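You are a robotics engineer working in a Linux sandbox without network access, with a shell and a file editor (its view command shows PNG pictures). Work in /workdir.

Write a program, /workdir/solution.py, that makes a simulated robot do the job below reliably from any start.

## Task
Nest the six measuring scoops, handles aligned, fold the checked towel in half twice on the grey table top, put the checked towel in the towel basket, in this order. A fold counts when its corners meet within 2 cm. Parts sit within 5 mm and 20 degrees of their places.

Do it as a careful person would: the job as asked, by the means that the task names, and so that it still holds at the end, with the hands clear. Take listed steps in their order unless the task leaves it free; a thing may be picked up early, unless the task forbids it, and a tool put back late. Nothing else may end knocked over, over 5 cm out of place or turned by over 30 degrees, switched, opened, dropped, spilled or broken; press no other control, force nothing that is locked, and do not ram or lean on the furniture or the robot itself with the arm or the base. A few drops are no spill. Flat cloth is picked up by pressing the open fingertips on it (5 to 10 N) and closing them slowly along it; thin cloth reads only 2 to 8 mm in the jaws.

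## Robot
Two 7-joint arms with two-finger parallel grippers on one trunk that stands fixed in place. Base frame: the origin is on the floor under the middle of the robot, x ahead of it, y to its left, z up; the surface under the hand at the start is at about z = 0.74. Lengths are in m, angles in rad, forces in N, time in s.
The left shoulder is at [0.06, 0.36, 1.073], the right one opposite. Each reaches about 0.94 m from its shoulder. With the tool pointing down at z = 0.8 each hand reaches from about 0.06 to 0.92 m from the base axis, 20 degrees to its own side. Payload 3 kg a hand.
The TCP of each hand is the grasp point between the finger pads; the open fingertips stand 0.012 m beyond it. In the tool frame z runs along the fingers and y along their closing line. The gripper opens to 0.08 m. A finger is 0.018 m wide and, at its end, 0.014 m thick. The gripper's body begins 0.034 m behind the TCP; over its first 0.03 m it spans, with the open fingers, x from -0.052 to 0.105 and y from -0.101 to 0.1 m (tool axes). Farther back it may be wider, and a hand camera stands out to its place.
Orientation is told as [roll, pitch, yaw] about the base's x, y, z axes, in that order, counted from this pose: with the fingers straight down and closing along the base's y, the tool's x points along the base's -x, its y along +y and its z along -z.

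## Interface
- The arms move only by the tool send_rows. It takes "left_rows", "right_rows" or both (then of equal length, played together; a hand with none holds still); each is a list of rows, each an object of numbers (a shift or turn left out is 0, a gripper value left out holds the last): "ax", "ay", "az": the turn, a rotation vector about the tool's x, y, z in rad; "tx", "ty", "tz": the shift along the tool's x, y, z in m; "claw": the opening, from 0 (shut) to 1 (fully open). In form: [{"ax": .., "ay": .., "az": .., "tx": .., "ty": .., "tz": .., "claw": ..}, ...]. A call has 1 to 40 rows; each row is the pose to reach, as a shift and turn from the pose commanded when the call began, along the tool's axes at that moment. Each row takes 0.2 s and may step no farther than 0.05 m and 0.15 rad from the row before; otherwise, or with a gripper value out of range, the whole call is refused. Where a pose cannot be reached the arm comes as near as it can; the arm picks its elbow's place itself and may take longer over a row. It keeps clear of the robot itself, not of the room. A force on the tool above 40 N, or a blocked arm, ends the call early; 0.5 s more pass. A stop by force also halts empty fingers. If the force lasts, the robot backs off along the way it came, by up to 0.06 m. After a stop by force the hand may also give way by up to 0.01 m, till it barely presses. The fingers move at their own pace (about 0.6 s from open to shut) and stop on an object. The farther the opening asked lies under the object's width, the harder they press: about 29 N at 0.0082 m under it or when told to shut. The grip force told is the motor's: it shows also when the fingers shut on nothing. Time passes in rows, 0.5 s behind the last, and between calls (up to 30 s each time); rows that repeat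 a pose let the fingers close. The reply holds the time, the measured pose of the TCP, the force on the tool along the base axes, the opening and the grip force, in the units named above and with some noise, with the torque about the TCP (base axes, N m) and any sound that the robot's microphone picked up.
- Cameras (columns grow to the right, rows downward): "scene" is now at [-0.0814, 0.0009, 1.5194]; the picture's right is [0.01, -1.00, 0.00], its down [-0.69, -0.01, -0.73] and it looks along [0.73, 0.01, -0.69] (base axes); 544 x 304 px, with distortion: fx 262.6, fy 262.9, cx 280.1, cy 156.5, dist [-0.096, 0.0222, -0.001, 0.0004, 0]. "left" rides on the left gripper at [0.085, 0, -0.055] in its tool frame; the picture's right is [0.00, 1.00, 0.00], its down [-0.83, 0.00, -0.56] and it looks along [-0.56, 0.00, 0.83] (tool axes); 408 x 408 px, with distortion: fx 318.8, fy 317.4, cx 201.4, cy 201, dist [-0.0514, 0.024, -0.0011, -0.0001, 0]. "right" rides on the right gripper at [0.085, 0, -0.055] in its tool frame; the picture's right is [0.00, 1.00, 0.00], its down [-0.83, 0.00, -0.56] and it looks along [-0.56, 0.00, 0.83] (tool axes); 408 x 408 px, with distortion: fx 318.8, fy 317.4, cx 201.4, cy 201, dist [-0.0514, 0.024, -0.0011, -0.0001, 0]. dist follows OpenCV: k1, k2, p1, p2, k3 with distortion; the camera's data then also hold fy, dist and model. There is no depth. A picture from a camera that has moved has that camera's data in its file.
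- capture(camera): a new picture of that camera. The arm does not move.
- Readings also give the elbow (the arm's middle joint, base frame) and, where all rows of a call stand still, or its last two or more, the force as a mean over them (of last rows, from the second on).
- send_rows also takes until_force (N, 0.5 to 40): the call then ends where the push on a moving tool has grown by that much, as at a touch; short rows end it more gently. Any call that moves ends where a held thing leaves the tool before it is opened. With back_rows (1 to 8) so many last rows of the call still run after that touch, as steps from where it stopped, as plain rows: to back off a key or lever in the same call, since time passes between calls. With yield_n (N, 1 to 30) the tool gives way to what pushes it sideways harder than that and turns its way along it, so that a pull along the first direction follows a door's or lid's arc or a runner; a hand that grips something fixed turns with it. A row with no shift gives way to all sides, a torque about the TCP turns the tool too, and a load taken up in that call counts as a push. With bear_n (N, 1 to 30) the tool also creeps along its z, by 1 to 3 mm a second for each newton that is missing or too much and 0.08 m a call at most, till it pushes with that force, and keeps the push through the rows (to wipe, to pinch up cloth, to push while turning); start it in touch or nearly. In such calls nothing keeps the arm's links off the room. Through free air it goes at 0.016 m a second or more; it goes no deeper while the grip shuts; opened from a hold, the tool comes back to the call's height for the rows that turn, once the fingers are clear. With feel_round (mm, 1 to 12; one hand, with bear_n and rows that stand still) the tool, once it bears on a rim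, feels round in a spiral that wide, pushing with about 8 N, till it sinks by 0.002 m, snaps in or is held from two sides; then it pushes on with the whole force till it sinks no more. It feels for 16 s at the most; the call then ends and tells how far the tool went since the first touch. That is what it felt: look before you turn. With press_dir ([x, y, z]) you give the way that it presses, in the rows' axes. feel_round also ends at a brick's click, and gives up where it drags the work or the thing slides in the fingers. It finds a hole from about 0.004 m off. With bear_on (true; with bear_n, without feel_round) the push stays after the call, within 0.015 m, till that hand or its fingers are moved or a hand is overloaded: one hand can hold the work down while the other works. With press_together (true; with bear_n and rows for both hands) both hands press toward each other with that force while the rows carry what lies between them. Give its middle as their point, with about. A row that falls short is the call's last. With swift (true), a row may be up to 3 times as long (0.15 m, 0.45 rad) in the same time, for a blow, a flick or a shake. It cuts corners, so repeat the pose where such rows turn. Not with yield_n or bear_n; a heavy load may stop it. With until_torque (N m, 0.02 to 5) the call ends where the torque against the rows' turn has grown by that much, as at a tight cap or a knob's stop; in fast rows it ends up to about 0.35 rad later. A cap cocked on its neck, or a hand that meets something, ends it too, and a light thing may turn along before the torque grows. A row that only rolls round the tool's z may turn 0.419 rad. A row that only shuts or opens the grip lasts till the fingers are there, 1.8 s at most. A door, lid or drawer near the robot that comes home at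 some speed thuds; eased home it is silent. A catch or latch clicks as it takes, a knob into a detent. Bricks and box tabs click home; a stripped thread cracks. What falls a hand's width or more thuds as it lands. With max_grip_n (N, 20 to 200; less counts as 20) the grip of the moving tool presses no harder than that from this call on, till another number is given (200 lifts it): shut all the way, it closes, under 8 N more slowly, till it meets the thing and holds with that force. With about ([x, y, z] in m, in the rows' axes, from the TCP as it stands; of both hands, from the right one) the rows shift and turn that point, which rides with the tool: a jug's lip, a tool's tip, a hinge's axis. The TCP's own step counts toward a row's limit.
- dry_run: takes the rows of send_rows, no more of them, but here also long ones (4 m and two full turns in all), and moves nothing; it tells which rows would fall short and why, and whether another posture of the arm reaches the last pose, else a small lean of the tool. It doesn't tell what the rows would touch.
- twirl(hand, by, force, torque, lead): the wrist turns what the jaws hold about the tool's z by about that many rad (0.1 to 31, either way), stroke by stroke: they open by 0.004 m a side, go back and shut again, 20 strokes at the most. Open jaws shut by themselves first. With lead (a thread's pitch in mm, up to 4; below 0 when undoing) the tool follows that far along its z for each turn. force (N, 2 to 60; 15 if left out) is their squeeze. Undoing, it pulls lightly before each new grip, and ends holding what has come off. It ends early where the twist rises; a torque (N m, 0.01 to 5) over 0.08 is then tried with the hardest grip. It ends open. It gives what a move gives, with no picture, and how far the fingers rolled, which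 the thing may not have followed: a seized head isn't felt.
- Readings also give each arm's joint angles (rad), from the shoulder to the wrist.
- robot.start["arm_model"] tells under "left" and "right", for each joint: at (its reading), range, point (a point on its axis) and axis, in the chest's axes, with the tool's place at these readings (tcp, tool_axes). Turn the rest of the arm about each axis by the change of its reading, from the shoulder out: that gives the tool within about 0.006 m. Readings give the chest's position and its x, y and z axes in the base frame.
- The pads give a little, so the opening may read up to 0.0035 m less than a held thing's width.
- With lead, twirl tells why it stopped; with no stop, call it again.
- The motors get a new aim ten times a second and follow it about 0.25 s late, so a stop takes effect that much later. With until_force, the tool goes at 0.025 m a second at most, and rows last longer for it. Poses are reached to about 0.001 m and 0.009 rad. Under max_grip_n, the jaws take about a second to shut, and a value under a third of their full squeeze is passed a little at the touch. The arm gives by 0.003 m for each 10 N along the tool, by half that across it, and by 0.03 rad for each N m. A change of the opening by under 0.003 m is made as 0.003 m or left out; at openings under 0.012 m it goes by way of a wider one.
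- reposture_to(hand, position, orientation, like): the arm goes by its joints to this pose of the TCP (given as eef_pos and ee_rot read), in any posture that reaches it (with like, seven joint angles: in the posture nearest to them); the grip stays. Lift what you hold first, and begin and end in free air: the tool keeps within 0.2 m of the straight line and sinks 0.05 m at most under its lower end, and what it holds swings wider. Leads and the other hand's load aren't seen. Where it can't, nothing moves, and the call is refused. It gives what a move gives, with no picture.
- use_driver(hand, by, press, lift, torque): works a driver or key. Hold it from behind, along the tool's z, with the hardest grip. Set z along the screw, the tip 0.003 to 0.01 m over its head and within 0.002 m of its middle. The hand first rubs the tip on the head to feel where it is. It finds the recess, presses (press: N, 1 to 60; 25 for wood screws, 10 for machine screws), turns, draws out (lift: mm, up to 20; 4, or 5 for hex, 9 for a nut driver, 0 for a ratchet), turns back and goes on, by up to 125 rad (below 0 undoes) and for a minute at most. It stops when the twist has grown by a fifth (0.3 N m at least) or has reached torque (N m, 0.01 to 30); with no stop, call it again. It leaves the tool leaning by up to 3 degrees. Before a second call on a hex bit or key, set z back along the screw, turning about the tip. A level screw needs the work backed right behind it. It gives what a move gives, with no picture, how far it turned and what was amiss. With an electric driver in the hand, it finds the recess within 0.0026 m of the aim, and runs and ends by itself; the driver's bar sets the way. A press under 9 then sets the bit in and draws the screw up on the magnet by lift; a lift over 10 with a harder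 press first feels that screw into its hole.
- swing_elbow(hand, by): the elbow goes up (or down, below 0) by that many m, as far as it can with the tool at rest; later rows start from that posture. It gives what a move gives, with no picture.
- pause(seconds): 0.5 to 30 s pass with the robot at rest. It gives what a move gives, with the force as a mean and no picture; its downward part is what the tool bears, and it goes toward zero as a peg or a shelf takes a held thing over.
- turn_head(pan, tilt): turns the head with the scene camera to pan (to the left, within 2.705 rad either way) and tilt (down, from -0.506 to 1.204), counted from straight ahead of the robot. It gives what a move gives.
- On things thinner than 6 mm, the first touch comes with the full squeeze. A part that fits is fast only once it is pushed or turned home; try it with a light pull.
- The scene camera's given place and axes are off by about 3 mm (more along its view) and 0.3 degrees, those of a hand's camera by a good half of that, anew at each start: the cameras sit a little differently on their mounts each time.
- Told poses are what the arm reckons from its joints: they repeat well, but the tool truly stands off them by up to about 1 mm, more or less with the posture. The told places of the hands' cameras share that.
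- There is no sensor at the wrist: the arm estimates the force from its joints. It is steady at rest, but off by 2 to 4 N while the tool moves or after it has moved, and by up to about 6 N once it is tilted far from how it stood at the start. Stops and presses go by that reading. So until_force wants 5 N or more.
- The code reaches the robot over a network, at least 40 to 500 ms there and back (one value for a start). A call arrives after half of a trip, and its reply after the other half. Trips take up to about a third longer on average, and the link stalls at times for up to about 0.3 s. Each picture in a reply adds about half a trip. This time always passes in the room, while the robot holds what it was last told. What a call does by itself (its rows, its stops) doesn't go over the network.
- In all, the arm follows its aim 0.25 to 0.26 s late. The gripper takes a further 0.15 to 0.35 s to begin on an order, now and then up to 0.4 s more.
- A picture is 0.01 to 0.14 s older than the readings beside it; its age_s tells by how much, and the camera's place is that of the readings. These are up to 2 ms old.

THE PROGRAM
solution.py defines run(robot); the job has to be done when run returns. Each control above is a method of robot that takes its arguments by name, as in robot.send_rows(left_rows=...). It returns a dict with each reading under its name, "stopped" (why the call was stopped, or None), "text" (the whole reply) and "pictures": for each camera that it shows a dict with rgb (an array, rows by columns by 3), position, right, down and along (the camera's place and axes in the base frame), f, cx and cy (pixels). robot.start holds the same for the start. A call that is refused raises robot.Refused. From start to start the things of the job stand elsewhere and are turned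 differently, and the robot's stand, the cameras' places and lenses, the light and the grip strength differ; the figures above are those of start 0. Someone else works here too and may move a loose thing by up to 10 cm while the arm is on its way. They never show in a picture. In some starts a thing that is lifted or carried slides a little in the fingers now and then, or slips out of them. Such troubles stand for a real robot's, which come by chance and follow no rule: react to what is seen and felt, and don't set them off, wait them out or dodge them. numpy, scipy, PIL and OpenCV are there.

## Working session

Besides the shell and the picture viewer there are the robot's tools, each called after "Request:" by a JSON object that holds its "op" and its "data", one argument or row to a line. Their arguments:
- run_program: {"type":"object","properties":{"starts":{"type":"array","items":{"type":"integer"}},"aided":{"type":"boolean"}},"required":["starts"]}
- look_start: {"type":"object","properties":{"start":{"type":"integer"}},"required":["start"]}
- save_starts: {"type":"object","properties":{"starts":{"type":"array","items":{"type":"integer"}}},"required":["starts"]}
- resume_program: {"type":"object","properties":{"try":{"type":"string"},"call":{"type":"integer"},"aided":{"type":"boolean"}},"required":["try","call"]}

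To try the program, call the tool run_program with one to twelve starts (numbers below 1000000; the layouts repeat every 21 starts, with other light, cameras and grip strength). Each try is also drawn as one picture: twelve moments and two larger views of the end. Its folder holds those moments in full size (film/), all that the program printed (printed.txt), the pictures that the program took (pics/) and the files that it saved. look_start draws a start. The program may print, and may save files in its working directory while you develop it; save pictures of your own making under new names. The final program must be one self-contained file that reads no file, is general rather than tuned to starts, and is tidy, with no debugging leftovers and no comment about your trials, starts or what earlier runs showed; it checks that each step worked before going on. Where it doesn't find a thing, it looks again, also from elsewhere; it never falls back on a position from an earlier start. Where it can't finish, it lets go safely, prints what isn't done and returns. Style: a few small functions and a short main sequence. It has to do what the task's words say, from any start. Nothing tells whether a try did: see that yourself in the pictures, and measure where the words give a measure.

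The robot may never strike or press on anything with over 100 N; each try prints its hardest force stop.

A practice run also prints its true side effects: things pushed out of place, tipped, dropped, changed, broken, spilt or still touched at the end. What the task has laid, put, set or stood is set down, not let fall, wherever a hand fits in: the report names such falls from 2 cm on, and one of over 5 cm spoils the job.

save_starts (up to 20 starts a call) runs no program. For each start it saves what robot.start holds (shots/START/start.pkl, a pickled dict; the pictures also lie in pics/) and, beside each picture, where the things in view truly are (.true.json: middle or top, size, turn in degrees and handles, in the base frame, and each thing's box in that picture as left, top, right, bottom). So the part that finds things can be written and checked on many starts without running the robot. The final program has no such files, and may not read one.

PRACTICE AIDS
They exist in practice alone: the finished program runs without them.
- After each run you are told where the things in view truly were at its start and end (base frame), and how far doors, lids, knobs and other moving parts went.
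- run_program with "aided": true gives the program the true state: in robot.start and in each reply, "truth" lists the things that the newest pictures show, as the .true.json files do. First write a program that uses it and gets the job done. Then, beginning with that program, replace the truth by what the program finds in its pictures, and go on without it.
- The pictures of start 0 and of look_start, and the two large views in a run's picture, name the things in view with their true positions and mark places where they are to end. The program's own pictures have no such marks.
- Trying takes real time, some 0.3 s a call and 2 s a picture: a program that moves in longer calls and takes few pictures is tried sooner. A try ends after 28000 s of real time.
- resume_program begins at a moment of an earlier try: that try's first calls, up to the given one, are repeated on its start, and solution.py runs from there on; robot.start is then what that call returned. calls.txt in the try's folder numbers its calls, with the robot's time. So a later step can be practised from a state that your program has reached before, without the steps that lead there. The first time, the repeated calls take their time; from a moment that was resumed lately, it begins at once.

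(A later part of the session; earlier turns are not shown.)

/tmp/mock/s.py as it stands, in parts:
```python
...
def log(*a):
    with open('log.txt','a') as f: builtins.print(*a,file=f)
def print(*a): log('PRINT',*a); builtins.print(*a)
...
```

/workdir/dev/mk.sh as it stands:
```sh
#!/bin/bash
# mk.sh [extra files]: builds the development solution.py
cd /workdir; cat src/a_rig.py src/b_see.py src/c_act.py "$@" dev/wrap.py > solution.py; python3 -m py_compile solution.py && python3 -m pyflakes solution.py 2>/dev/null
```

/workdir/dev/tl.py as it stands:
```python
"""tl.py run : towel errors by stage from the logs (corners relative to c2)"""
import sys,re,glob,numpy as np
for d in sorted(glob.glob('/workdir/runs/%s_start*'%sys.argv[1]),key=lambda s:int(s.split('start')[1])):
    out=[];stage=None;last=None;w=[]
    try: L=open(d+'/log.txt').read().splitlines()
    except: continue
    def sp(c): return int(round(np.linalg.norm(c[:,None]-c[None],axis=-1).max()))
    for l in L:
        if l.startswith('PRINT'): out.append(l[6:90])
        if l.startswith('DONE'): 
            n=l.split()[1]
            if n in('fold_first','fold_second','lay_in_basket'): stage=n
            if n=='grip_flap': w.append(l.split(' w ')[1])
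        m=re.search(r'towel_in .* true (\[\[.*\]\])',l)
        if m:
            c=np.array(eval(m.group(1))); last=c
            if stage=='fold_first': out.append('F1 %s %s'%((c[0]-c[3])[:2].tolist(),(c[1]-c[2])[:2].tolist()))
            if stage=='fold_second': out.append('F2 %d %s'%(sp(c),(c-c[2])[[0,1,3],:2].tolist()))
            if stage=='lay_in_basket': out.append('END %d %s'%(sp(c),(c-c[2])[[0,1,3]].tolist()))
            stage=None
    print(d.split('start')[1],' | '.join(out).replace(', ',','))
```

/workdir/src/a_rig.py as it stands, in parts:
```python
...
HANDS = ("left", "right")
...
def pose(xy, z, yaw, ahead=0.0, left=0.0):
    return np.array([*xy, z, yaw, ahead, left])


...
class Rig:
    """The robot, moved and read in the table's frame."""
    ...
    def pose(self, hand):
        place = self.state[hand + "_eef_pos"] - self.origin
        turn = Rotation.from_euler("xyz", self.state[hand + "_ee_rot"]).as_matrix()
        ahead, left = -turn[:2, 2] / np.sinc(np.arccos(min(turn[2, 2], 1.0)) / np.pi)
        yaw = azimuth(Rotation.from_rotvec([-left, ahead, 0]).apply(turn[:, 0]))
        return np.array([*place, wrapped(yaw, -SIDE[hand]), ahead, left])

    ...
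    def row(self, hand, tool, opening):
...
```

Request:
{"op": "run_program", "data": {
  "starts": [24,41,44,47,49,52,20,23,26,29,32,35],
  "aided": true
}}

```text
start 24: the program ran to its end; ended at 437 s after 216 calls; force stops 0; side effects: none; picture: runs/039_start24/film.png
truly, at the start (base frame, m): orange measuring scoop middle [0.735, 0.281, 0.769], turned 90.0 degrees; yellow measuring scoop middle [0.835, 0.276, 0.769], turned 90.0 degrees; purple measuring scoop middle [0.785, 0.358, 0.769], turned -90.0 degrees; red measuring scoop middle [0.677, 0.362, 0.769], turned -90.0 degrees; blue measuring scoop middle [0.589, 0.373, 0.768], turned -90.0 degrees; checked towel middle [0.726, -0.04, 0.741], its own corners [[0.548, 0.167, 0.741], [0.581, -0.255, 0.741], [0.897, -0.241, 0.741], [0.864, 0.181, 0.742]], 100% lying open; grey table top top [0.78, -0.06, 0.74], turned -90.0 degrees; towel basket top [0.723, -0.44, 0.744], turned -90.0 degrees; door lever middle [0.389, 0.622, 1.021], turned to -0.0 degrees (shut 0.0, open 40.0); teal measuring scoop middle [0.625, 0.285, 0.769], turned 90.0 degrees; towel basket middle [0.723, -0.44, 0.76], turned -90.0 degrees; draining tray middle [0.723, 0.315, 0.747], turned -90.0 degrees
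truly, at the end (base frame, m): orange measuring scoop middle [0.625, 0.287, 0.773], turned 91.0 degrees; yellow measuring scoop middle [0.623, 0.288, 0.777], turned 92.0 degrees; purple measuring scoop middle [0.628, 0.289, 0.781], turned 85.0 degrees; red measuring scoop middle [0.627, 0.29, 0.784], turned 88.0 degrees; blue measuring scoop middle [0.623, 0.29, 0.788], turned 95.0 degrees; checked towel middle [0.725, -0.438, 0.748], its own corners [[0.619, -0.364, 0.746], [0.629, -0.365, 0.749], [0.632, -0.363, 0.751], [0.62, -0.377, 0.745]], 26% lying open; grey table top top [0.78, -0.06, 0.74], turned -90.0 degrees; towel basket top [0.723, -0.44, 0.744], turned -90.0 degrees; teal measuring scoop middle [0.625, 0.285, 0.769], turned 90.0 degrees; draining tray middle [0.723, 0.315, 0.747], turned -90.0 degrees; door lever middle [0.389, 0.622, 1.021], turned to -0.0 degrees (shut 0.0, open 40.0); towel basket middle [0.723, -0.44, 0.76], turned -90.0 degrees
truly, parts that move: door lever turns from 0 (shut) to 40 (open) degrees: -0 at the start, -0 to -0 on the way, -0 at the end

start 41: the program ran to its end; ended at 416 s after 210 calls; force stops 0; side effects: none; picture: runs/039_start41/film.png
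truly, at the start (base frame, m): orange measuring scoop middle [0.735, 0.381, 0.769], turned 90.0 degrees; yellow measuring scoop middle [0.835, 0.377, 0.769], turned 90.0 degrees; purple measuring scoop middle [0.785, 0.458, 0.769], turned -90.0 degrees; red measuring scoop middle [0.677, 0.462, 0.769], turned -90.0 degrees; blue measuring scoop middle [0.589, 0.473, 0.768], turned -90.0 degrees; checked towel middle [0.748, 0.018, 0.741], its own corners [[0.574, 0.228, 0.741], [0.6, -0.195, 0.741], [0.916, -0.186, 0.741], [0.89, 0.237, 0.742]], 100% lying open; grey table top top [0.78, 0.04, 0.74], turned -90.0 degrees; towel basket top [0.723, -0.34, 0.744], turned -90.0 degrees; teal measuring scoop middle [0.625, 0.386, 0.769], turned 90.0 degrees; door lever middle [0.389, 0.722, 1.021], turned to -0.0 degrees (shut 0.0, open 40.0); draining tray middle [0.723, 0.415, 0.747], turned -90.0 degrees
truly, at the end (base frame, m): orange measuring scoop middle [0.622, 0.388, 0.773], turned 94.0 degrees; yellow measuring scoop middle [0.624, 0.389, 0.777], turned 91.0 degrees; purple measuring scoop middle [0.625, 0.389, 0.781], turned 91.0 degrees; red measuring scoop middle [0.624, 0.39, 0.784], turned 94.0 degrees; blue measuring scoop middle [0.622, 0.39, 0.788], turned 95.0 degrees; checked towel middle [0.725, -0.336, 0.749], its own corners [[0.624, -0.259, 0.747], [0.627, -0.267, 0.748], [0.625, -0.265, 0.75], [0.627, -0.264, 0.745]], 26% lying open; grey table top top [0.78, 0.04, 0.74], turned -90.0 degrees; towel basket top [0.723, -0.34, 0.744], turned -90.0 degrees; teal measuring scoop middle [0.625, 0.386, 0.769], turned 90.0 degrees; draining tray middle [0.723, 0.415, 0.747], turned -90.0 degrees; door lever middle [0.389, 0.722, 1.021], turned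 to -0.0 degrees (shut 0.0, open 40.0); towel basket middle [0.723, -0.34, 0.76], turned -90.0 degrees
truly, parts that move: door lever turns from 0 (shut) to 40 (open) degrees: -0 at the start, -0 to -0 on the way, -0 at the end

start 44: the program ran to its end; ended at 504 s after 232 calls; force stops 0; side effects: none; picture: runs/039_start44/film.png
truly, at the start (base frame, m): orange measuring scoop middle [0.735, 0.231, 0.769], turned 90.0 degrees; yellow measuring scoop middle [0.835, 0.226, 0.769], turned 90.0 degrees; purple measuring scoop middle [0.785, 0.308, 0.769], turned -90.0 degrees; red measuring scoop middle [0.677, 0.312, 0.769], turned -90.0 degrees; blue measuring scoop middle [0.589, 0.323, 0.768], turned -90.0 degrees; checked towel middle [0.782, -0.121, 0.741], its own corners [[0.616, 0.095, 0.741], [0.626, -0.328, 0.741], [0.942, -0.331, 0.741], [0.932, 0.092, 0.742]], 100% lying open; grey table top top [0.78, -0.11, 0.74], turned -90.0 degrees; towel basket top [0.723, -0.49, 0.744], turned -90.0 degrees; teal measuring scoop middle [0.625, 0.235, 0.769], turned 90.0 degrees; draining tray middle [0.723, 0.265, 0.747], turned -90.0 degrees; door lever middle [0.389, 0.572, 1.021], turned to -0.0 degrees (shut 0.0, open 40.0)
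truly, at the end (base frame, m): orange measuring scoop middle [0.625, 0.237, 0.773], turned 90.0 degrees; yellow measuring scoop middle [0.625, 0.239, 0.777], turned 91.0 degrees; purple measuring scoop middle [0.625, 0.239, 0.781], turned 88.0 degrees; red measuring scoop middle [0.624, 0.24, 0.784], turned 90.0 degrees; blue measuring scoop middle [0.626, 0.24, 0.788], turned 88.0 degrees; checked towel middle [0.728, -0.484, 0.749], its own corners [[0.623, -0.41, 0.746], [0.632, -0.416, 0.748], [0.627, -0.415, 0.75], [0.632, -0.406, 0.745]], 26% lying open; grey table top top [0.78, -0.11, 0.74], turned -90.0 degrees; towel basket top [0.723, -0.49, 0.744], turned -90.0 degrees; teal measuring scoop middle [0.625, 0.235, 0.769], turned 90.0 degrees; draining tray middle [0.723, 0.265, 0.747], turned -90.0 degrees; door lever middle [0.389, 0.572, 1.021], turned to -0.0 degrees (shut 0.0, open 40.0); towel basket middle [0.723, -0.49, 0.76], turned -90.0 degrees
truly, parts that move: door lever turns from 0 (shut) to 40 (open) degrees: -0 at the start, -0 to -0 on the way, -0 at the end
Trying to fold the towel again: the left hand cannot reach its place.
Trying to fold the towel again: the left hand cannot reach its place.

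start 47: the program ran to its end; ended at 437 s after 232 calls; force stops 0; side effects: none; picture: runs/039_start47/film.png
truly, at the start (base frame, m): orange measuring scoop middle [0.735, 0.281, 0.769], turned 90.0 degrees; yellow measuring scoop middle [0.835, 0.276, 0.769], turned 90.0 degrees; purple measuring scoop middle [0.785, 0.358, 0.769], turned -90.0 degrees; red measuring scoop middle [0.677, 0.362, 0.769], turned -90.0 degrees; blue measuring scoop middle [0.589, 0.373, 0.768], turned -90.0 degrees; checked towel middle [0.777, -0.064, 0.741], its own corners [[0.618, 0.157, 0.741], [0.614, -0.266, 0.741], [0.93, -0.279, 0.741], [0.933, 0.145, 0.742]], 100% lying open; grey table top top [0.78, -0.06, 0.74], turned -90.0 degrees; towel basket top [0.723, -0.44, 0.744], turned -90.0 degrees; teal measuring scoop middle [0.625, 0.285, 0.769], turned 90.0 degrees; draining tray middle [0.723, 0.315, 0.747], turned -90.0 degrees; door lever middle [0.389, 0.622, 1.021], turned to -0.0 degrees (shut 0.0, open 40.0)
truly, at the end (base frame, m): orange measuring scoop middle [0.625, 0.288, 0.773], turned 91.0 degrees; yellow measuring scoop middle [0.627, 0.29, 0.777], turned 90.0 degrees; purple measuring scoop middle [0.626, 0.29, 0.781], turned 91.0 degrees; red measuring scoop middle [0.624, 0.291, 0.784], turned 93.0 degrees; blue measuring scoop middle [0.626, 0.291, 0.788], turned 89.0 degrees; checked towel middle [0.733, -0.431, 0.749], its own corners [[0.627, -0.363, 0.746], [0.634, -0.365, 0.748], [0.627, -0.367, 0.749], [0.635, -0.361, 0.745]], 27% lying open; grey table top top [0.78, -0.06, 0.74], turned -90.0 degrees; towel basket top [0.723, -0.44, 0.744], turned -90.0 degrees; teal measuring scoop middle [0.625, 0.285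, 0.769], turned 90.0 degrees; draining tray middle [0.723, 0.315, 0.747], turned -90.0 degrees; door lever middle [0.389, 0.622, 1.021], turned to -0.0 degrees (shut 0.0, open 40.0); towel basket middle [0.723, -0.44, 0.76], turned -90.0 degrees
truly, parts that move: door lever turns from 0 (shut) to 40 (open) degrees: -0 at the start, -0 to -0 on the way, -0 at the end
Trying to nest the red scoop: it is not in the jaws.

start 49: the program ran to its end; ended at 394 s after 210 calls; force stops 0; side effects: none; picture: runs/039_start49/film.png
truly, at the start (base frame, m): orange measuring scoop middle [0.735, 0.381, 0.769], turned 90.0 degrees; yellow measuring scoop middle [0.835, 0.376, 0.769], turned 90.0 degrees; purple measuring scoop middle [0.785, 0.458, 0.769], turned -90.0 degrees; red measuring scoop middle [0.677, 0.462, 0.769], turned -90.0 degrees; blue measuring scoop middle [0.589, 0.473, 0.768], turned -90.0 degrees; checked towel middle [0.706, 0.058, 0.741], its own corners [[0.524, 0.261, 0.741], [0.566, -0.16, 0.741], [0.881, -0.139, 0.741], [0.84, 0.282, 0.742]], 100% lying open; grey table top top [0.781, 0.04, 0.74], turned -90.0 degrees; towel basket top [0.723, -0.34, 0.744], turned -90.0 degrees; door lever middle [0.389, 0.722, 1.021], turned to -0.0 degrees (shut 0.0, open 40.0); teal measuring scoop middle [0.625, 0.385, 0.769], turned 90.0 degrees; draining tray middle [0.723, 0.415, 0.747], turned -90.0 degrees
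truly, at the end (base frame, m): orange measuring scoop middle [0.625, 0.386, 0.773], turned 94.0 degrees; yellow measuring scoop middle [0.623, 0.388, 0.777], turned 92.0 degrees; purple measuring scoop middle [0.625, 0.389, 0.781], turned 91.0 degrees; red measuring scoop middle [0.624, 0.391, 0.784], turned 91.0 degrees; blue measuring scoop middle [0.625, 0.39, 0.788], turned 91.0 degrees; checked towel middle [0.73, -0.333, 0.749], its own corners [[0.624, -0.263, 0.746], [0.634, -0.264, 0.748], [0.628, -0.263, 0.75], [0.633, -0.261, 0.745]], 27% lying open; grey table top top [0.781, 0.04, 0.74], turned -90.0 degrees; towel basket top [0.723, -0.34, 0.744], turned -90.0 degrees; teal measuring scoop middle [0.625, 0.385, 0.769], turned 90.0 degrees; draining tray middle [0.723, 0.415, 0.747], turned -90.0 degrees; door lever middle [0.389, 0.722, 1.021], turned to -0.0 degrees (shut 0.0, open 40.0); towel basket middle [0.723, -0.34, 0.76], turned -90.0 degrees
truly, parts that move: door lever turns from 0 (shut) to 40 (open) degrees: -0 at the start, -0 to -0 on the way, -0 at the end

start 52: the program ran to its end; ended at 392 s after 225 calls; force stops 0; side effects: none; picture: runs/039_start52/film.png
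truly, at the start (base frame, m): orange measuring scoop middle [0.735, 0.231, 0.769], turned 90.0 degrees; yellow measuring scoop middle [0.835, 0.227, 0.769], turned 90.0 degrees; purple measuring scoop middle [0.785, 0.308, 0.769], turned -90.0 degrees; red measuring scoop middle [0.677, 0.312, 0.769], turned -90.0 degrees; blue measuring scoop middle [0.589, 0.323, 0.768], turned -90.0 degrees; checked towel middle [0.696, -0.115, 0.741], its own corners [[0.52, 0.094, 0.741], [0.549, -0.329, 0.741], [0.865, -0.317, 0.741], [0.836, 0.105, 0.742]], 100% lying open; grey table top top [0.78, -0.11, 0.74], turned -90.0 degrees; towel basket top [0.723, -0.49, 0.744], turned -90.0 degrees; teal measuring scoop middle [0.625, 0.236, 0.769], turned 90.0 degrees; draining tray middle [0.723, 0.265, 0.747], turned -90.0 degrees; door lever middle [0.389, 0.572, 1.021], turned to -0.0 degrees (shut 0.0, open 40.0)
truly, at the end (base frame, m): orange measuring scoop middle [0.625, 0.237, 0.773], turned 92.0 degrees; yellow measuring scoop middle [0.624, 0.239, 0.777], turned 92.0 degrees; purple measuring scoop middle [0.624, 0.241, 0.781], turned 89.0 degrees; red measuring scoop middle [0.624, 0.241, 0.784], turned 92.0 degrees; blue measuring scoop middle [0.622, 0.241, 0.788], turned 95.0 degrees; checked towel middle [0.729, -0.486, 0.75], its own corners [[0.627, -0.411, 0.746], [0.631, -0.411, 0.748], [0.628, -0.413, 0.749], [0.634, -0.417, 0.745]], 25% lying open; grey table top top [0.78, -0.11, 0.74], turned -90.0 degrees; towel basket top [0.723, -0.49, 0.744], turned -90.0 degrees; teal measuring scoop middle [0.625, 0.236, 0.769], turned 90.0 degrees; draining tray middle [0.723, 0.265, 0.747], turned -90.0 degrees; door lever middle [0.389, 0.572, 1.021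], turned to -0.0 degrees (shut 0.0, open 40.0); towel basket middle [0.723, -0.49, 0.76], turned -90.0 degrees
truly, parts that move: door lever turns from 0 (shut) to 40 (open) degrees: -0 at the start, -0 to -0 on the way, -0 at the end
Trying to nest the orange scoop: the fingers met something.

start 20: the program ran to its end; ended at 396 s after 210 calls; force stops 0; side effects: none; picture: runs/039_start20/film.png
truly, at the start (base frame, m): orange measuring scoop middle [0.735, 0.381, 0.769], turned 90.0 degrees; yellow measuring scoop middle [0.835, 0.376, 0.769], turned 90.0 degrees; purple measuring scoop middle [0.785, 0.458, 0.769], turned -90.0 degrees; red measuring scoop middle [0.677, 0.462, 0.769], turned -90.0 degrees; blue measuring scoop middle [0.589, 0.473, 0.768], turned -90.0 degrees; checked towel middle [0.748, 0.018, 0.741], its own corners [[0.574, 0.228, 0.741], [0.599, -0.195, 0.741], [0.916, -0.186, 0.741], [0.89, 0.237, 0.742]], 100% lying open; grey table top top [0.781, 0.04, 0.74], turned -90.0 degrees; towel basket top [0.723, -0.34, 0.744], turned -90.0 degrees; teal measuring scoop middle [0.625, 0.385, 0.769], turned 90.0 degrees; door lever middle [0.389, 0.722, 1.021], turned to -0.0 degrees (shut 0.0, open 40.0); draining tray middle [0.723, 0.415, 0.747], turned -90.0 degrees
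truly, at the end (base frame, m): orange measuring scoop middle [0.627, 0.387, 0.773], turned 88.0 degrees; yellow measuring scoop middle [0.624, 0.388, 0.777], turned 91.0 degrees; purple measuring scoop middle [0.625, 0.389, 0.781], turned 90.0 degrees; red measuring scoop middle [0.622, 0.39, 0.784], turned 92.0 degrees; blue measuring scoop middle [0.619, 0.391, 0.788], turned 93.0 degrees; checked towel middle [0.727, -0.338, 0.748], its own corners [[0.622, -0.27, 0.746], [0.627, -0.271, 0.748], [0.626, -0.264, 0.75], [0.627, -0.266, 0.745]], 26% lying open; grey table top top [0.781, 0.04, 0.74], turned -90.0 degrees; towel basket top [0.723, -0.34, 0.744], turned -90.0 degrees; teal measuring scoop middle [0.625, 0.385, 0.769], turned 90.0 degrees; draining tray middle [0.723, 0.415, 0.747], turned -90.0 degrees; door lever middle [0.389, 0.722, 1.021], turned to -0.0 degrees (shut 0.0, open 40.0); towel basket middle [0.723, -0.34, 0.76], turned -90.0 degrees
truly, parts that move: door lever turns from 0 (shut) to 40 (open) degrees: -0 at the start, -0 to -0 on the way, -0 at the end

start 23: the program ran to its end; ended at 429 s after 210 calls; force stops 0; side effects: none; picture: runs/039_start23/film.png
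truly, at the start (base frame, m): orange measuring scoop middle [0.735, 0.231, 0.769], turned 90.0 degrees; yellow measuring scoop middle [0.835, 0.226, 0.769], turned 90.0 degrees; purple measuring scoop middle [0.785, 0.308, 0.769], turned -90.0 degrees; red measuring scoop middle [0.677, 0.312, 0.769], turned -90.0 degrees; blue measuring scoop middle [0.589, 0.323, 0.768], turned -90.0 degrees; checked towel middle [0.782, -0.121, 0.741], its own corners [[0.616, 0.095, 0.741], [0.626, -0.328, 0.741], [0.942, -0.331, 0.741], [0.932, 0.092, 0.742]], 100% lying open; grey table top top [0.78, -0.11, 0.74], turned -90.0 degrees; towel basket top [0.723, -0.49, 0.744], turned -90.0 degrees; teal measuring scoop middle [0.625, 0.235, 0.769], turned 90.0 degrees; door lever middle [0.389, 0.572, 1.021], turned to -0.0 degrees (shut 0.0, open 40.0); draining tray middle [0.723, 0.265, 0.747], turned -90.0 degrees
truly, at the end (base frame, m): orange measuring scoop middle [0.626, 0.236, 0.773], turned 91.0 degrees; yellow measuring scoop middle [0.624, 0.237, 0.777], turned 92.0 degrees; purple measuring scoop middle [0.627, 0.238, 0.781], turned 90.0 degrees; red measuring scoop middle [0.625, 0.24, 0.784], turned 91.0 degrees; blue measuring scoop middle [0.625, 0.241, 0.788], turned 92.0 degrees; checked towel middle [0.725, -0.487, 0.749], its own corners [[0.622, -0.411, 0.747], [0.629, -0.412, 0.748], [0.628, -0.412, 0.75], [0.629, -0.418, 0.745]], 26% lying open; grey table top top [0.78, -0.11, 0.74], turned -90.0 degrees; towel basket top [0.723, -0.49, 0.744], turned -90.0 degrees; teal measuring scoop middle [0.625, 0.235, 0.769], turned 90.0 degrees; draining tray middle [0.723, 0.265, 0.747], turned -90.0 degrees; door lever middle [0.389, 0.572, 1.021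], turned to -0.0 degrees (shut 0.0, open 40.0); towel basket middle [0.723, -0.49, 0.76], turned -90.0 degrees
truly, parts that move: door lever turns from 0 (shut) to 40 (open) degrees: -0 at the start, -0 to -0 on the way, -0 at the end

start 26: the program ran to its end; ended at 418 s after 208 calls; force stops 0; side effects: none; picture: runs/039_start26/film.png
truly, at the start (base frame, m): orange measuring scoop middle [0.735, 0.281, 0.769], turned 90.0 degrees; yellow measuring scoop middle [0.835, 0.276, 0.769], turned 90.0 degrees; purple measuring scoop middle [0.785, 0.358, 0.769], turned -90.0 degrees; red measuring scoop middle [0.677, 0.362, 0.769], turned -90.0 degrees; blue measuring scoop middle [0.589, 0.373, 0.768], turned -90.0 degrees; checked towel middle [0.777, -0.064, 0.741], its own corners [[0.618, 0.157, 0.741], [0.614, -0.266, 0.741], [0.93, -0.279, 0.741], [0.933, 0.145, 0.742]], 100% lying open; grey table top top [0.78, -0.06, 0.74], turned -90.0 degrees; towel basket top [0.723, -0.44, 0.744], turned -90.0 degrees; teal measuring scoop middle [0.625, 0.285, 0.769], turned 90.0 degrees; door lever middle [0.389, 0.622, 1.021], turned to -0.0 degrees (shut 0.0, open 40.0); draining tray middle [0.723, 0.315, 0.747], turned -90.0 degrees
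truly, at the end (base frame, m): orange measuring scoop middle [0.627, 0.287, 0.773], turned 90.0 degrees; yellow measuring scoop middle [0.625, 0.288, 0.777], turned 91.0 degrees; purple measuring scoop middle [0.625, 0.29, 0.781], turned 90.0 degrees; red measuring scoop middle [0.62, 0.292, 0.784], turned 96.0 degrees; blue measuring scoop middle [0.624, 0.292, 0.788], turned 90.0 degrees; checked towel middle [0.727, -0.439, 0.749], its own corners [[0.623, -0.368, 0.746], [0.631, -0.368, 0.748], [0.627, -0.367, 0.75], [0.631, -0.366, 0.745]], 26% lying open; grey table top top [0.78, -0.06, 0.74], turned -90.0 degrees; towel basket top [0.723, -0.44, 0.744], turned -90.0 degrees; teal measuring scoop middle [0.625, 0.285, 0.769], turned 90.0 degrees; draining tray middle [0.723, 0.315, 0.747], turned -90.0 degrees; door lever middle [0.389, 0.622, 1.021], turned to -0.0 degrees (shut 0.0, open 40.0); towel basket middle [0.723, -0.44, 0.76], turned -90.0 degrees
truly, parts that move: door lever turns from 0 (shut) to 40 (open) degrees: -0 at the start, -0 to -0 on the way, -0 at the end

start 29: the program ran to its end; ended at 396 s after 210 calls; force stops 0; side effects: none; picture: runs/039_start29/film.png
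truly, at the start (base frame, m): orange measuring scoop middle [0.735, 0.381, 0.769], turned 90.0 degrees; yellow measuring scoop middle [0.835, 0.377, 0.769], turned 90.0 degrees; purple measuring scoop middle [0.785, 0.458, 0.769], turned -90.0 degrees; red measuring scoop middle [0.677, 0.462, 0.769], turned -90.0 degrees; blue measuring scoop middle [0.589, 0.473, 0.768], turned -90.0 degrees; checked towel middle [0.767, 0.025, 0.741], its own corners [[0.6, 0.241, 0.741], [0.611, -0.182, 0.741], [0.927, -0.184, 0.741], [0.916, 0.239, 0.742]], 100% lying open; grey table top top [0.78, 0.04, 0.74], turned -90.0 degrees; towel basket top [0.723, -0.34, 0.744], turned -90.0 degrees; door lever middle [0.389, 0.722, 1.021], turned to -0.0 degrees (shut 0.0, open 40.0); teal measuring scoop middle [0.625, 0.386, 0.769], turned 90.0 degrees
truly, at the end (base frame, m): orange measuring scoop middle [0.626, 0.387, 0.773], turned 90.0 degrees; yellow measuring scoop middle [0.624, 0.388, 0.777], turned 91.0 degrees; purple measuring scoop middle [0.626, 0.39, 0.781], turned 90.0 degrees; red measuring scoop middle [0.624, 0.391, 0.784], turned 93.0 degrees; blue measuring scoop middle [0.625, 0.391, 0.788], turned 90.0 degrees; checked towel middle [0.725, -0.337, 0.749], its own corners [[0.624, -0.269, 0.746], [0.626, -0.268, 0.748], [0.622, -0.261, 0.749], [0.63, -0.262, 0.745]], 28% lying open; grey table top top [0.78, 0.04, 0.74], turned -90.0 degrees; towel basket top [0.723, -0.34, 0.744], turned -90.0 degrees; teal measuring scoop middle [0.625, 0.386, 0.769], turned 90.0 degrees; draining tray middle [0.723, 0.415, 0.747], turned -90.0 degrees; door lever middle [0.389, 0.722, 1.021], turned to -0.0 degrees (shut 0.0, open 40.0); towel basket middle [0.723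, -0.34, 0.76], turned -90.0 degrees
truly, parts that move: door lever turns from 0 (shut) to 40 (open) degrees: -0 at the start, -0 to -0 on the way, -0 at the end

start 32: the program ran to its end; ended at 382 s after 208 calls; force stops 0; side effects: none; picture: runs/039_start32/film.png
truly, at the start (base frame, m): orange measuring scoop middle [0.735, 0.231, 0.769], turned 90.0 degrees; yellow measuring scoop middle [0.835, 0.226, 0.769], turned 90.0 degrees; purple measuring scoop middle [0.785, 0.308, 0.769], turned -90.0 degrees; red measuring scoop middle [0.677, 0.312, 0.769], turned -90.0 degrees; blue measuring scoop middle [0.589, 0.323, 0.768], turned -90.0 degrees; checked towel middle [0.709, -0.113, 0.741], its own corners [[0.544, 0.104, 0.741], [0.551, -0.319, 0.741], [0.868, -0.324, 0.741], [0.86, 0.099, 0.742]], 100% lying open; grey table top top [0.78, -0.11, 0.74], turned -90.0 degrees; towel basket top [0.723, -0.49, 0.744], turned -90.0 degrees; teal measuring scoop middle [0.625, 0.235, 0.769], turned 90.0 degrees; draining tray middle [0.723, 0.265, 0.747], turned -90.0 degrees; door lever middle [0.389, 0.572, 1.021], turned to -0.0 degrees (shut 0.0, open 40.0)
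truly, at the end (base frame, m): orange measuring scoop middle [0.626, 0.236, 0.773], turned 89.0 degrees; yellow measuring scoop middle [0.624, 0.239, 0.777], turned 90.0 degrees; purple measuring scoop middle [0.626, 0.239, 0.781], turned 90.0 degrees; red measuring scoop middle [0.62, 0.242, 0.784], turned 99.0 degrees; blue measuring scoop middle [0.623, 0.243, 0.788], turned 94.0 degrees; checked towel middle [0.73, -0.484, 0.749], its own corners [[0.621, -0.417, 0.746], [0.634, -0.418, 0.748], [0.628, -0.416, 0.75], [0.63, -0.414, 0.745]], 27% lying open; grey table top top [0.78, -0.11, 0.74], turned -90.0 degrees; towel basket top [0.723, -0.49, 0.744], turned -90.0 degrees; teal measuring scoop middle [0.625, 0.235, 0.769], turned 90.0 degrees; draining tray middle [0.723, 0.265, 0.747], turned -90.0 degrees; door lever middle [0.389, 0.572, 1.021], turned to -0.0 degrees (shut 0.0, open 40.0); towel basket middle [0.723, -0.49, 0.76], turned -90.0 degrees
truly, parts that move: door lever turns from 0 (shut) to 40 (open) degrees: -0 at the start, -0 to -0 on the way, -0 at the end

start 35: the program ran to its end; ended at 453 s after 226 calls; force stops 0; side effects: none; picture: runs/039_start35/film.png
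truly, at the start (base frame, m): orange measuring scoop middle [0.735, 0.281, 0.769], turned 90.0 degrees; yellow measuring scoop middle [0.835, 0.276, 0.769], turned 90.0 degrees; purple measuring scoop middle [0.785, 0.358, 0.769], turned -90.0 degrees; red measuring scoop middle [0.677, 0.362, 0.769], turned -90.0 degrees; blue measuring scoop middle [0.589, 0.373, 0.768], turned -90.0 degrees; checked towel middle [0.716, -0.063, 0.741], its own corners [[0.54, 0.145, 0.741], [0.57, -0.277, 0.741], [0.886, -0.265, 0.741], [0.856, 0.157, 0.742]], 100% lying open; grey table top top [0.78, -0.06, 0.74], turned -90.0 degrees; towel basket top [0.723, -0.44, 0.744], turned -90.0 degrees; door lever middle [0.389, 0.622, 1.021], turned to -0.0 degrees (shut 0.0, open 40.0); teal measuring scoop middle [0.625, 0.285, 0.769], turned 90.0 degrees; draining tray middle [0.723, 0.315, 0.747], turned -90.0 degrees
truly, at the end (base frame, m): orange measuring scoop middle [0.626, 0.288, 0.773], turned 88.0 degrees; yellow measuring scoop middle [0.623, 0.289, 0.777], turned 92.0 degrees; purple measuring scoop middle [0.625, 0.289, 0.781], turned 91.0 degrees; red measuring scoop middle [0.621, 0.292, 0.784], turned 98.0 degrees; blue measuring scoop middle [0.625, 0.292, 0.788], turned 90.0 degrees; checked towel middle [0.728, -0.429, 0.748], its own corners [[0.624, -0.358, 0.747], [0.625, -0.37, 0.748], [0.624, -0.364, 0.75], [0.627, -0.358, 0.745]], 27% lying open; grey table top top [0.78, -0.06, 0.74], turned -90.0 degrees; towel basket top [0.723, -0.44, 0.744], turned -90.0 degrees; teal measuring scoop middle [0.625, 0.285, 0.769], turned 90.0 degrees; draining tray middle [0.723, 0.315, 0.747], turned -90.0 degrees; door lever middle [0.389, 0.622, 1.021],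 turned to -0.0 degrees (shut 0.0, open 40.0); towel basket middle [0.723, -0.44, 0.76], turned -90.0 degrees
truly, parts that move: door lever turns from 0 (shut) to 40 (open) degrees: -0 at the start, -0 to -0 on the way, -0 at the end
Trying to nest the purple scoop: it is not in the jaws.
```

```bash
cd /workdir && python3 dev/tl.py 039; for s in 24 41 44 47 49 52 20 23 26 29 32 35; do echo -n "$s: "; grep NESTED runs/039_start$s/log.txt | tail -1; done; grep -A45 "DONE fold_first" runs/039_start44/log.txt | cut -c1-200; grep "fold_second\|let_go" runs/039_start44/arm.txt | cut -c1-150
```

```text
20 F1 [-2,6] [-8,8] | F2 9 [[0,6],[-2,6],[-6,5]] | END 8 [[-4,-6,-4],[1,-7,-2],[1,-2,-5]]
23 F1 [8,7] [3,12] | F2 13 [[0,0],[-3,-1],[-9,9]] | END 10 [[-6,1,-3],[1,0,-2],[1,-6,-5]]
24 F1 [14,3] [-3,5] | F2 19 [[7,3],[0,3],[5,18]] | END 19 [[-13,-1,-5],[-3,-2,-2],[-12,-14,-6]]
26 F1 [0,7] [-5,10] | F2 12 [[-1,3],[-5,3],[-11,2]] | END 8 [[-4,-1,-4],[4,-1,-2],[4,1,-5]]
29 F1 [-4,6] [-10,10] | F2 13 [[-4,7],[-5,7],[-12,2]] | END 9 [[2,-8,-3],[4,-7,-1],[8,-1,-4]]
32 F1 [0,7] [-5,13] | F2 12 [[-1,3],[-7,2],[-11,2]] | END 13 [[-7,-1,-4],[6,-2,-2],[2,2,-5]]
35 Trying to nest the purple scoop: it is not in the jaws. | F1 [4,3] [-9,6] | F2 9 [[-6,-4],[-4,5],[-8,1]] | END 13 [[0,6,-3],[1,-6,-2],[3,6,-5]]
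41 F1 [8,3] [-2,8] | F2 10 [[-2,-5],[-2,2],[-6,4]] | END 9 [[-1,6,-3],[2,-2,-2],[2,1,-5]]
44 F1 [2,7] [-1,12] | Trying to fold the towel again: the left hand cannot reach its place. | Trying to fold the towel again: the left hand cannot reach its place. | F2 14 [[-4,-4],[-6,0],[-13,-3]] | END 11 [[-4,5,-4],[5,-1,-2],[5,9,-5]]
47 Trying to nest the red scoop: it is not in the jaws. | F1 [2,8] [1,13] | F2 14 [[-4,-4],[-7,-1],[-13,-3]] | END 11 [[0,4,-3],[7,2,-1],[8,6,-4]]
49 F1 [0,9] [1,14] | F2 14 [[-2,1],[-7,-1],[-13,0]] | END 10 [[-4,0,-4],[6,-1,-2],[5,2,-5]]
52 Trying to nest the orange scoop: the fingers met something. | F1 [4,8] [2,11] | F2 13 [[-4,-1],[-4,-2],[-12,3]] | END 9 [[-1,2,-3],[3,2,-1],[6,-4,-4]]
24:   NESTED fan 5 [(0, 1, 4, 1), (-1, 0, 8, 2), (1, 0, 11, -5), (1, -1, 15, -2), (1, -2, 19, 5)]
41:   NESTED fan 5 [(-1, 1, 4, 4), (-1, 0, 8, 1), (0, -1, 11, 1), (1, -2, 15, 4), (0, -3, 19, 5)]
44:   NESTED fan 5 [(0, 1, 4, 0), (0, 1, 8, 1), (-1, 0, 11, -2), (-1, -1, 15, 0), (0, -2, 19, -2)]
47:   NESTED fan 5 [(0, 2, 4, 1), (2, 2, 8, 0), (1, 1, 11, 1), (0, 0, 15, 3), (0, -1, 19, -1)]
49:   NESTED fan 5 [(2, 0, 4, 4), (-1, 0, 8, 2), (0, 0, 11, 1), (-1, 0, 15, 1), (1, -2, 19, 1)]
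52:   NESTED fan 5 [(1, 0, 4, 2), (0, 0, 8, 2), (-1, 1, 11, -1), (0, -1, 15, 2), (0, -2, 19, 5)]
20:   NESTED fan 5 [(1, 1, 4, -2), (-1, 0, 8, 1), (0, -1, 11, 0), (-2, -1, 15, 2), (-4, -1, 19, 3)]
23:   NESTED fan 5 [(1, 0, 4, 1), (0, -1, 8, 2), (2, -2, 11, 0), (0, -1, 15, 1), (1, -1, 19, 2)]
26:   NESTED fan 5 [(2, 1, 4, 0), (0, 0, 8, 1), (0, 1, 11, 0), (-2, 1, 15, 6), (-1, 0, 19, 0)]
29:   NESTED fan 5 [(1, -1, 4, 0), (-1, -1, 8, 1), (1, -1, 11, 0), (0, -1, 15, 3), (0, -3, 19, 0)]
32:   NESTED fan 5 [(1, 0, 4, -1), (-1, 1, 8, 0), (1, -1, 11, 0), (-1, 1, 15, 9), (0, 1, 19, 4)]
35:   NESTED fan 5 [(0, 2, 4, -2), (-1, 1, 8, 2), (0, 0, 11, 1), (0, 1, 15, 8), (0, 0, 19, 0)]
DONE fold_first call 154 t=299  w 0.0477 0.0478
  flat 31 t=312 towel_in [[51, -339], [205, -335], [193, 94], [40, 78]] [418, 154, 429, 154] true [[194, 95, 2], [204, -323, 3], [205, -335, 1], [192, 88, 1]] top 0.757
  flat 32 t=328 towel_in [[23, 32], [27, -123], [426, -105], [425, 45]] [402, 155, 399, 150] true [[456, -107, 2], [41, -120, 3], [29, -122, 1], [450, -106, 1]] top 0.757
  flat 33 t=340 towel_in [[-16, 35], [-17, -119], [413, -117], [402, 37]] [418, 154, 430, 154] true [[415, -118, 2], [-3, -118, 2], [-15, -119, -2], [408, -117, 1]] top 0.757
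  corner 34 right [-17, -121] expected [-17, -119] [[415, -118, 2], [-3, -118, 2], [-15, -119, -2], [408, -117, 1]]
  NOTE 173 fold_second>fold_over>take_near_edge>grip_flap left hand out of reach, approached as far as the arm can: row 3 (row 3: the arm would meet the other arm; short by 0.014 m and 0.07 rad)
PRINT Trying to fold the towel again: the left hand cannot reach its place.
  flat 35 t=359 towel_in [[-15, 35], [-16, -120], [414, -117], [402, 37]] [417, 155, 430, 155] true [[415, -118, 2], [-3, -118, 2], [-15, -119, -2], [408, -117, 1]] top 0.757
  corner 36 right [-17, -121] expected [-16, -120] [[415, -118, 2], [-3, -118, 2], [-15, -119, -2], [408, -117, 1]]
  NOTE 180 fold_second>fold_over>take_near_edge>grip_flap left hand out of reach, approached as far as the arm can: row 2 (row 2: the arm would meet the other arm; short by 0.011 m and 0.052 rad)
PRINT Trying to fold the towel again: the left hand cannot reach its place.
  flat 37 t=377 towel_in [[-15, 36], [-16, -120], [414, -118], [402, 37]] [417, 155, 430, 155] true [[415, -118, 2], [-3, -118, 2], [-15, -119, -2], [408, -117, 1]] top 0.757
  corner 38 right [-17, -122] expected [-16, -120] [[415, -118, 2], [-3, -118, 2], [-15, -119, -2], [408, -117, 1]]
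  widths [0.0026, 0.0025]
DONE grip_flap call 191 t=393  w 0.0026 0.0025
  widths [0.0026, 0.0025]
  widths [0.0026, 0.0025]
  corner 39 right [206, -119] expected [206, -120] [[209, -117, 2], [128, -115, 97], [127, -115, 104], [200, -116, 1]]
  widths [0.0026, 0.0025]
DONE fold_second call 198 t=411  w 0.0476 0.0475
  flat 40 t=422 towel_in [[-1, -136], [214, -115], [215, 44], [-2, 32]] [168, 216, 159, 217] true [[209, -117, 2], [207, -113, 4], [213, -113, 5], [200, -116, 1]] top 0.773
  flat 41 t=441 towel_in [[213, 25], [10, -44], [47, -198], [253, -138]] [168, 214, 159, 215] true [[15, -41, 2], [19, -44, 4], [13, -45, 5], [23, -40, 1]] top 0.772
  flat 42 t=454 towel_in [[172, 23], [-32, -42], [1, -196], [206, -140]] [167, 214, 158, 213] true [[-26, -39, -3], [-23, -42, 1], [-29, -43, 1], [-18, -38, -3]] top 0.772
  flat 43 t=458 basket_in [[73, -367], [73, -613], [348, -613], [348, -367]] [275, 246, 275, 246] 
  widths [0.0042]
DONE grip_flap call 222 t=474  w 0.0476 0.004
  widths [0.004]
  widths [0.004]
DONE lay_in_basket call 228 t=496  w 0.0476 0.0441
  flat 44 t=501 basket_in [[73, -367], [73, -612], [348, -612], [348, -367]] [275, 245, 275, 245] 
  flat 45 t=503 towel_in [[111, -406], [115, -571], [326, -559], [326, -395]] [215, 166, 211, 165] true [[111, -410, 6], [120, -416, 8], [115, -415, 10], [120, -406, 5]] top 0.774
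159 315.9 fold_second>bring_to_edge>slide [0.613, 0.279, 0.98] [0.0, 0.0, 0.5] 0.0477 [1.9, -0.5, 0.7] [0.18, 0.33, 1.37] [0.636, -0.125, 0.764] [0.0,
160 317.9 fold_second>bring_to_edge>slide [0.613, 0.279, 0.981] [0.0, 0.0, 0.5] 0.0477 [1.9, -0.5, 0.6] [0.18, 0.33, 1.37] [0.637, -0.125, 0.754] [0.0
161 322.3 fold_second>bring_to_edge>slide [0.613, 0.279, 0.981] [0.0, 0.0, 0.5] 0.0477 [1.9, -1.1, 0.5] [0.18, 0.33, 1.37] [0.749, -0.04, 0.753] [0.0,
162 323.9 fold_second>bring_to_edge>slide [0.613, 0.279, 0.98] [0.0, 0.0, 0.5] 0.0477 [1.9, -0.9, 0.3] [0.18, 0.33, 1.37] [0.748, -0.04, 0.809] [0.0, 
163 328.2 fold_second>bring_to_edge>find_flat>survey [0.613, 0.279, 0.98] [0.0, 0.0, 0.5] 0.0477 [1.4, -1.5, 0.5] [0.18, 0.33, 1.37] [0.583, -0.041, 1
165 331.8 fold_second>bring_to_edge>slide [0.613, 0.279, 0.98] [0.0, 0.0, 0.5] 0.0477 [1.7, -1.5, -0.3] [0.18, 0.33, 1.37] [0.61, -0.041, 0.763] [-0.0
166 333.8 fold_second>bring_to_edge>slide [0.613, 0.279, 0.98] [0.0, 0.0, 0.5] 0.0477 [1.7, -1.8, -0.2] [0.18, 0.33, 1.37] [0.611, -0.041, 0.754] [0.0
167 335.9 fold_second>bring_to_edge>slide [0.613, 0.279, 0.98] [0.0, 0.0, 0.5] 0.0477 [1.8, -1.9, -0.2] [0.18, 0.33, 1.37] [0.57, -0.041, 0.754] [0.0,
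168 337.4 fold_second>bring_to_edge>slide [0.613, 0.279, 0.98] [0.0, 0.0, 0.5] 0.0477 [2.1, -2.3, 0.0] [0.18, 0.33, 1.37] [0.568, -0.041, 0.81] [-0.0,
169 340.2 fold_second>bring_to_edge>find_flat>survey [0.613, 0.279, 0.98] [0.0, 0.0, 0.5] 0.0477 [1.6, -0.8, 0.4] [0.18, 0.33, 1.37] [0.582, -0.042, 1
171 345.6 fold_second>fold_over>take_near_edge [0.52, 0.018, 0.87] [0.0, -0.15, -1.58] 0.0797 [2.8, -1.5, 2.2] [0.24, 0.3, 1.34] [0.522, -0.102, 0.87]
173 348.8 fold_second>fold_over>take_near_edge>grip_flap [0.518, 0.019, 0.809] [0.3, -0.15, -1.59] 0.0797 [-0.5, -1.8, 1.3] [0.24, 0.24, 1.31] [0.518,
178 363.9 fold_second>fold_over>take_near_edge [0.521, 0.017, 0.869] [0.0, -0.15, -1.57] 0.0797 [2.9, -0.2, 1.9] [0.26, 0.32, 1.33] [0.52, -0.102, 0.8
180 366.8 fold_second>fold_over>take_near_edge>grip_flap [0.52, 0.018, 0.83] [0.19, -0.15, -1.58] 0.0797 [0.7, -2.0, 1.0] [0.26, 0.29, 1.32] [0.52, -0
185 381.7 fold_second>fold_over>take_near_edge [0.522, 0.017, 0.87] [0.0, -0.15, -1.57] 0.0797 [-0.2, -1.3, 1.4] [0.24, 0.3, 1.34] [0.522, -0.102, 0.8
187 383.7 fold_second>fold_over>take_near_edge>grip_flap [0.519, 0.018, 0.795] [0.36, -0.15, -1.6] 0.0797 [1.1, -2.2, 1.2] [0.23, 0.2, 1.3] [0.519, -0
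188 385.7 fold_second>fold_over>take_near_edge>grip_flap [0.536, 0.019, 0.744] [0.36, -0.15, -1.6] 0.0797 [0.9, -1.2, 0.1] [0.26, 0.18, 1.26] [0.536, 
189 387.8 fold_second>fold_over>take_near_edge>grip_flap [0.542, 0.018, 0.77] [0.36, -0.15, -1.6] 0.0797 [0.1, -1.4, -0.3] [0.26, 0.2, 1.28] [0.542, -
190 392.0 fold_second>fold_over>take_near_edge>grip_flap [0.511, 0.017, 0.759] [0.37, -0.15, -1.6] 0.0026 [2.4, -0.3, 6.2] [0.24, 0.18, 1.28] [0.511, 
191 393.2 fold_second>fold_over>take_near_edge>grip_flap [0.511, 0.018, 0.782] [0.36, -0.14, -1.6] 0.0026 [0.9, -0.1, 0.6] [0.23, 0.19, 1.29] [0.51, -
192 395.9 fold_second>fold_over>carry [0.363, 0.018, 0.861] [0.0, -0.16, -1.57] 0.0026 [-0.5, -2.7, 1.5] [0.16, 0.29, 1.38] [0.365, -0.108, 0.861] [-0
193 401.4 fold_second>fold_over>carry [0.64, 0.019, 0.838] [-0.0, -0.15, -1.57] 0.0026 [1.1, -0.8, 2.0] [0.32, 0.31, 1.26] [0.639, -0.107, 0.837] [0.0
195 405.2 fold_second>fold_over>carry [0.692, 0.02, 0.782] [-0.35, -0.15, -1.54] 0.0026 [2.4, -2.1, 1.6] [0.38, 0.3, 1.12] [0.692, -0.107, 0.783] [0.3
196 407.4 fold_second>fold_over [0.717, 0.02, 0.783] [-0.35, -0.15, -1.55] 0.0476 [1.7, -0.5, 1.5] [0.38, 0.28, 1.07] [0.717, -0.107, 0.784] [0.36, -0
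197 408.8 fold_second>fold_over>withdraw [0.717, 0.02, 0.833] [-0.35, -0.15, -1.55] 0.0476 [0.8, -0.5, 2.5] [0.38, 0.29, 1.1] [0.717, -0.108, 0.834] [
198 411.0 fold_second>fold_over>withdraw [0.659, 0.05, 0.924] [-0.35, -0.15, -1.55] 0.0476 [1.3, 0.0, 1.2] [0.36, 0.37, 1.21] [0.656, -0.137, 0.924] [
```

```bash
cd /workdir && cat > dev/e24.py <<'EOF'
"""F1 error regression"""
import sys,re,glob,numpy as np
np.set_printoptions(precision=2,suppress=True,linewidth=200)
rows=[]
for run,fall in (('036',36),('038',36),('039',33)):
  for d in sorted(glob.glob('/workdir/runs/%s_start*'%run),key=lambda s:int(s.split('start')[1])):
    L=open(d+'/log.txt').read().splitlines(); C=[]; done=False; edge=float(L[0].split()[1]); s=int(d.split('start')[1])
    skew={'036':7,'038':[4,1,-2][s%3],'039':3}[run]
    for l in L:
        m=re.match(r'  corner \d+ (\w+) (\[.*?\]) expected (\[.*?\]) (\[\[.*\]\])',l)
        if m and not done: C.append([np.array(eval(m.group(k))) for k in (2,3,4)])
        if l.startswith('DONE fold_first'): done=True
        m=re.search(r'towel_in .* true (\[\[.*\]\])',l)
        if m and done: F=np.array(eval(m.group(1))); break
    if len(C)!=4: continue
    e=(edge-0.5125)*1000
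    for k,(n,f) in enumerate(((0,3),(1,2))):
        near_m,near_s,T0=C[k]; far_m,_,T1=C[2+k]
        rows.append([k,(F[n]-F[f])[0]+fall-33,(F[n]-F[f])[1],skew,e,T0[n][0],near_m[0],near_s[0],far_m[0]+e-T1[f][0],F[f][0]-T1[f][0],T1[f][0]-T1[5-f][0],F[n][0]-far_m[0]-e+fall-33,int(run),s, T0[f][0]-T0[n][0], T0[f][1]-T0[n][1]])
R=np.array(rows)
print('side ex ey skew edge_err near_true near_meas near_survey far_meas_err far_moved far_diff land')
for k in (0,1):
    r=R[R[:,0]==k]; print(r[np.argsort(r[:,1])][[0,1,2,3,-4,-3,-2,-1]].round(0)); print('mean',r.mean(0)); print('sd',r.std(0)); print('corr',np.corrcoef(r[:,1:].T)[0])
    for cols in ([3],[3,6],[3,6,7],[3,5],[3,4,5],[3,4,5,8],[3,6,10],[3,4,5,8,10]):
        A=np.c_[r[:,cols],np.ones(len(r))]; w=np.linalg.lstsq(A,r[:,1],rcond=None)[0]; print(cols,w,(A@w-r[:,1]).std().round(1))
EOF
python3 dev/e24.py
```

```text
side ex ey skew edge_err near_true near_meas near_survey far_meas_err far_moved far_diff land
[[  0.  -7.   9.   7.   1. -10. -11. -12.   1.   0.   2.  -8.  36.   3. 316. -12.]
 [  0.  -5.   9.   4.  -1. -12. -11. -12.   3.   0.  -6.  -8.  38.  18. 316. -11.]
 [  0.  -4.   6.   3.   3. -10. -14. -11.   2.  -2.   0.  -8.  39.  29. 316. -10.]
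 [  0.  -3.   8.   7.   1. -13. -12. -11.   2.   0. -10.  -5.  36.   5. 313.  -8.]
 [  0.   8.   3.   3.   2. -13. -15. -13.   2.   0. -14.   6.  39.  41. 315.  -9.]
 [  0.   9.   0.  -2.   4. -12. -16. -12.   5.  -2. -29.   2.  38.  17. 316. -12.]
 [  0.   9.   4.   1.   2.  -9. -14. -11.   3.  -2.  -6.   4.  38.  19. 315. -14.]
 [  0.  14.   3.   3.   2. -13. -15. -12.   6.  -2. -22.   6.  39.  24. 313. -11.]]
mean [  0.     2.06   6.42   3.75   1.19 -11.56 -13.11 -11.75   3.16  -1.    -9.89  -2.1   37.67  18.03 314.89 -11.17]
sd [ 0.    4.29  2.35  2.83  1.52  1.07  2.04  0.68  1.79  1.11  8.12  4.09  1.25 14.43  0.87  1.72]
corr [ 1.   -0.61 -0.42  0.39 -0.26 -0.53 -0.32  0.22 -0.28 -0.6   0.88  0.27  0.17 -0.28  0.08]
[3] [-0.63  4.43] 3.9
[3, 6] [-0.5  -0.99 -9.1 ] 3.4
[3, 6, 7] [ -0.48  -0.92  -1.41 -24.76] 3.2
[3, 5] [-0.61 -0.94 -6.58] 3.8
[3, 4, 5] [ -0.49   0.99  -1.13 -10.3 ] 3.5
[3, 4, 5, 8] [ -0.34   1.23  -1.11   0.56 -12.74] 3.4
[3, 6, 10] [-0.21 -0.71 -0.18 -8.25] 3.2
[3, 4, 5, 8, 10] [-0.13  0.87 -0.52  0.39 -0.17 -7.38] 3.3
[[  1. -14.   3.  -2.   4. -16. -19. -12.  -7.   6.  29.  -1.  38.  17. 315. -14.]
 [  1. -10.  10.   3.   3. -12. -14. -10.  -2.   6.   0.  -2.  39.  29. 316. -14.]
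 [  1.  -9.   7.   4.  -1. -15. -15. -13.  -2.   4.   2.  -3.  38.   6. 315. -13.]
 [  1.  -9.   6.   3.   1. -14. -15. -12.  -2.   5.  12.  -2.  39.  35. 316. -12.]
 [  1.   3.  12.   3.   3. -14. -16. -12.  -1.   4.  16.   8.  39.  23. 316. -11.]
 [  1.   3.  15.   7.  -0. -15. -15. -13.  -2.   0.  12.   5.  36.   4. 315. -13.]
 [  1.   5.  14.   7.   1. -16. -14. -12.   5.   4.   8.   4.  36.   0. 315. -13.]
 [  1.   5.  17.   7.   1. -16. -17. -14.  -1.   2.  10.   8.  36.  11. 316. -14.]]
mean [  1.    -2.58  10.64   3.75   1.19 -14.56 -14.92 -11.92  -1.2    4.83   9.89   3.45  37.67  18.03 315.36 -13.31]
sd [ 0.    4.41  3.06  2.83  1.52  1.57  2.02  1.42  2.01  2.62  8.12  3.55  1.25 14.43  0.54  1.51]
corr [ 1.    0.75  0.46  0.04 -0.06  0.05 -0.07  0.55 -0.34 -0.12  0.68 -0.35 -0.04 -0.09  0.14]
[3] [ 0.72 -5.28] 3.9
[3, 6] [ 0.76 -0.19 -8.29] 3.9
[3, 6, 7] [  0.75  -0.08  -0.29 -10.  ] 3.9
[3, 5] [  0.78  -0.48 -12.5 ] 3.8
[3, 4, 5] [  0.86   0.56  -0.62 -15.44] 3.8
[3, 4, 5, 8] [  0.65   0.64  -0.55   0.99 -12.57] 3.2
[3, 6, 10] [ 1.02 -0.09  0.16 -9.24] 3.8
[3, 4, 5, 8, 10] [  0.92   0.36  -0.43   1.09   0.18 -13.25] 3.1
```

```bash
cd /workdir && cat > dev/x6.py <<'EOF'

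def run(robot):
    rig = Rig(robot); rig.origin[0] = 0.5125
    R = robot.r
    def rows(goal):
        out = {}
        for h in HANDS:
            out[h + '_rows'] = [rig.row(h, p, None) for p in np.linspace(rig.pose(h), goal[h], 5)[1:]]
        return out
    log(rig.pose('left'), rig.pose('right'))
    for gap in (0.11, 0.115, 0.12, 0.126):
      for lean in (0.12, 0.15, 0.18, 0.21):
        goal = {'left': pose((0.007, -0.042 + gap / 2), 0.055, -np.pi / 2, 0.36, -lean), 'right': pose((0.007, -0.042 - gap / 2), 0.055, np.pi / 2, 0.36, lean)}
        r = R.dry_run(**rows(goal))
        log(gap, lean, r['text'][:300].replace('\n', ' | '))
EOF
dev/mk.sh dev/x6.py
```

```text
(no output)
```

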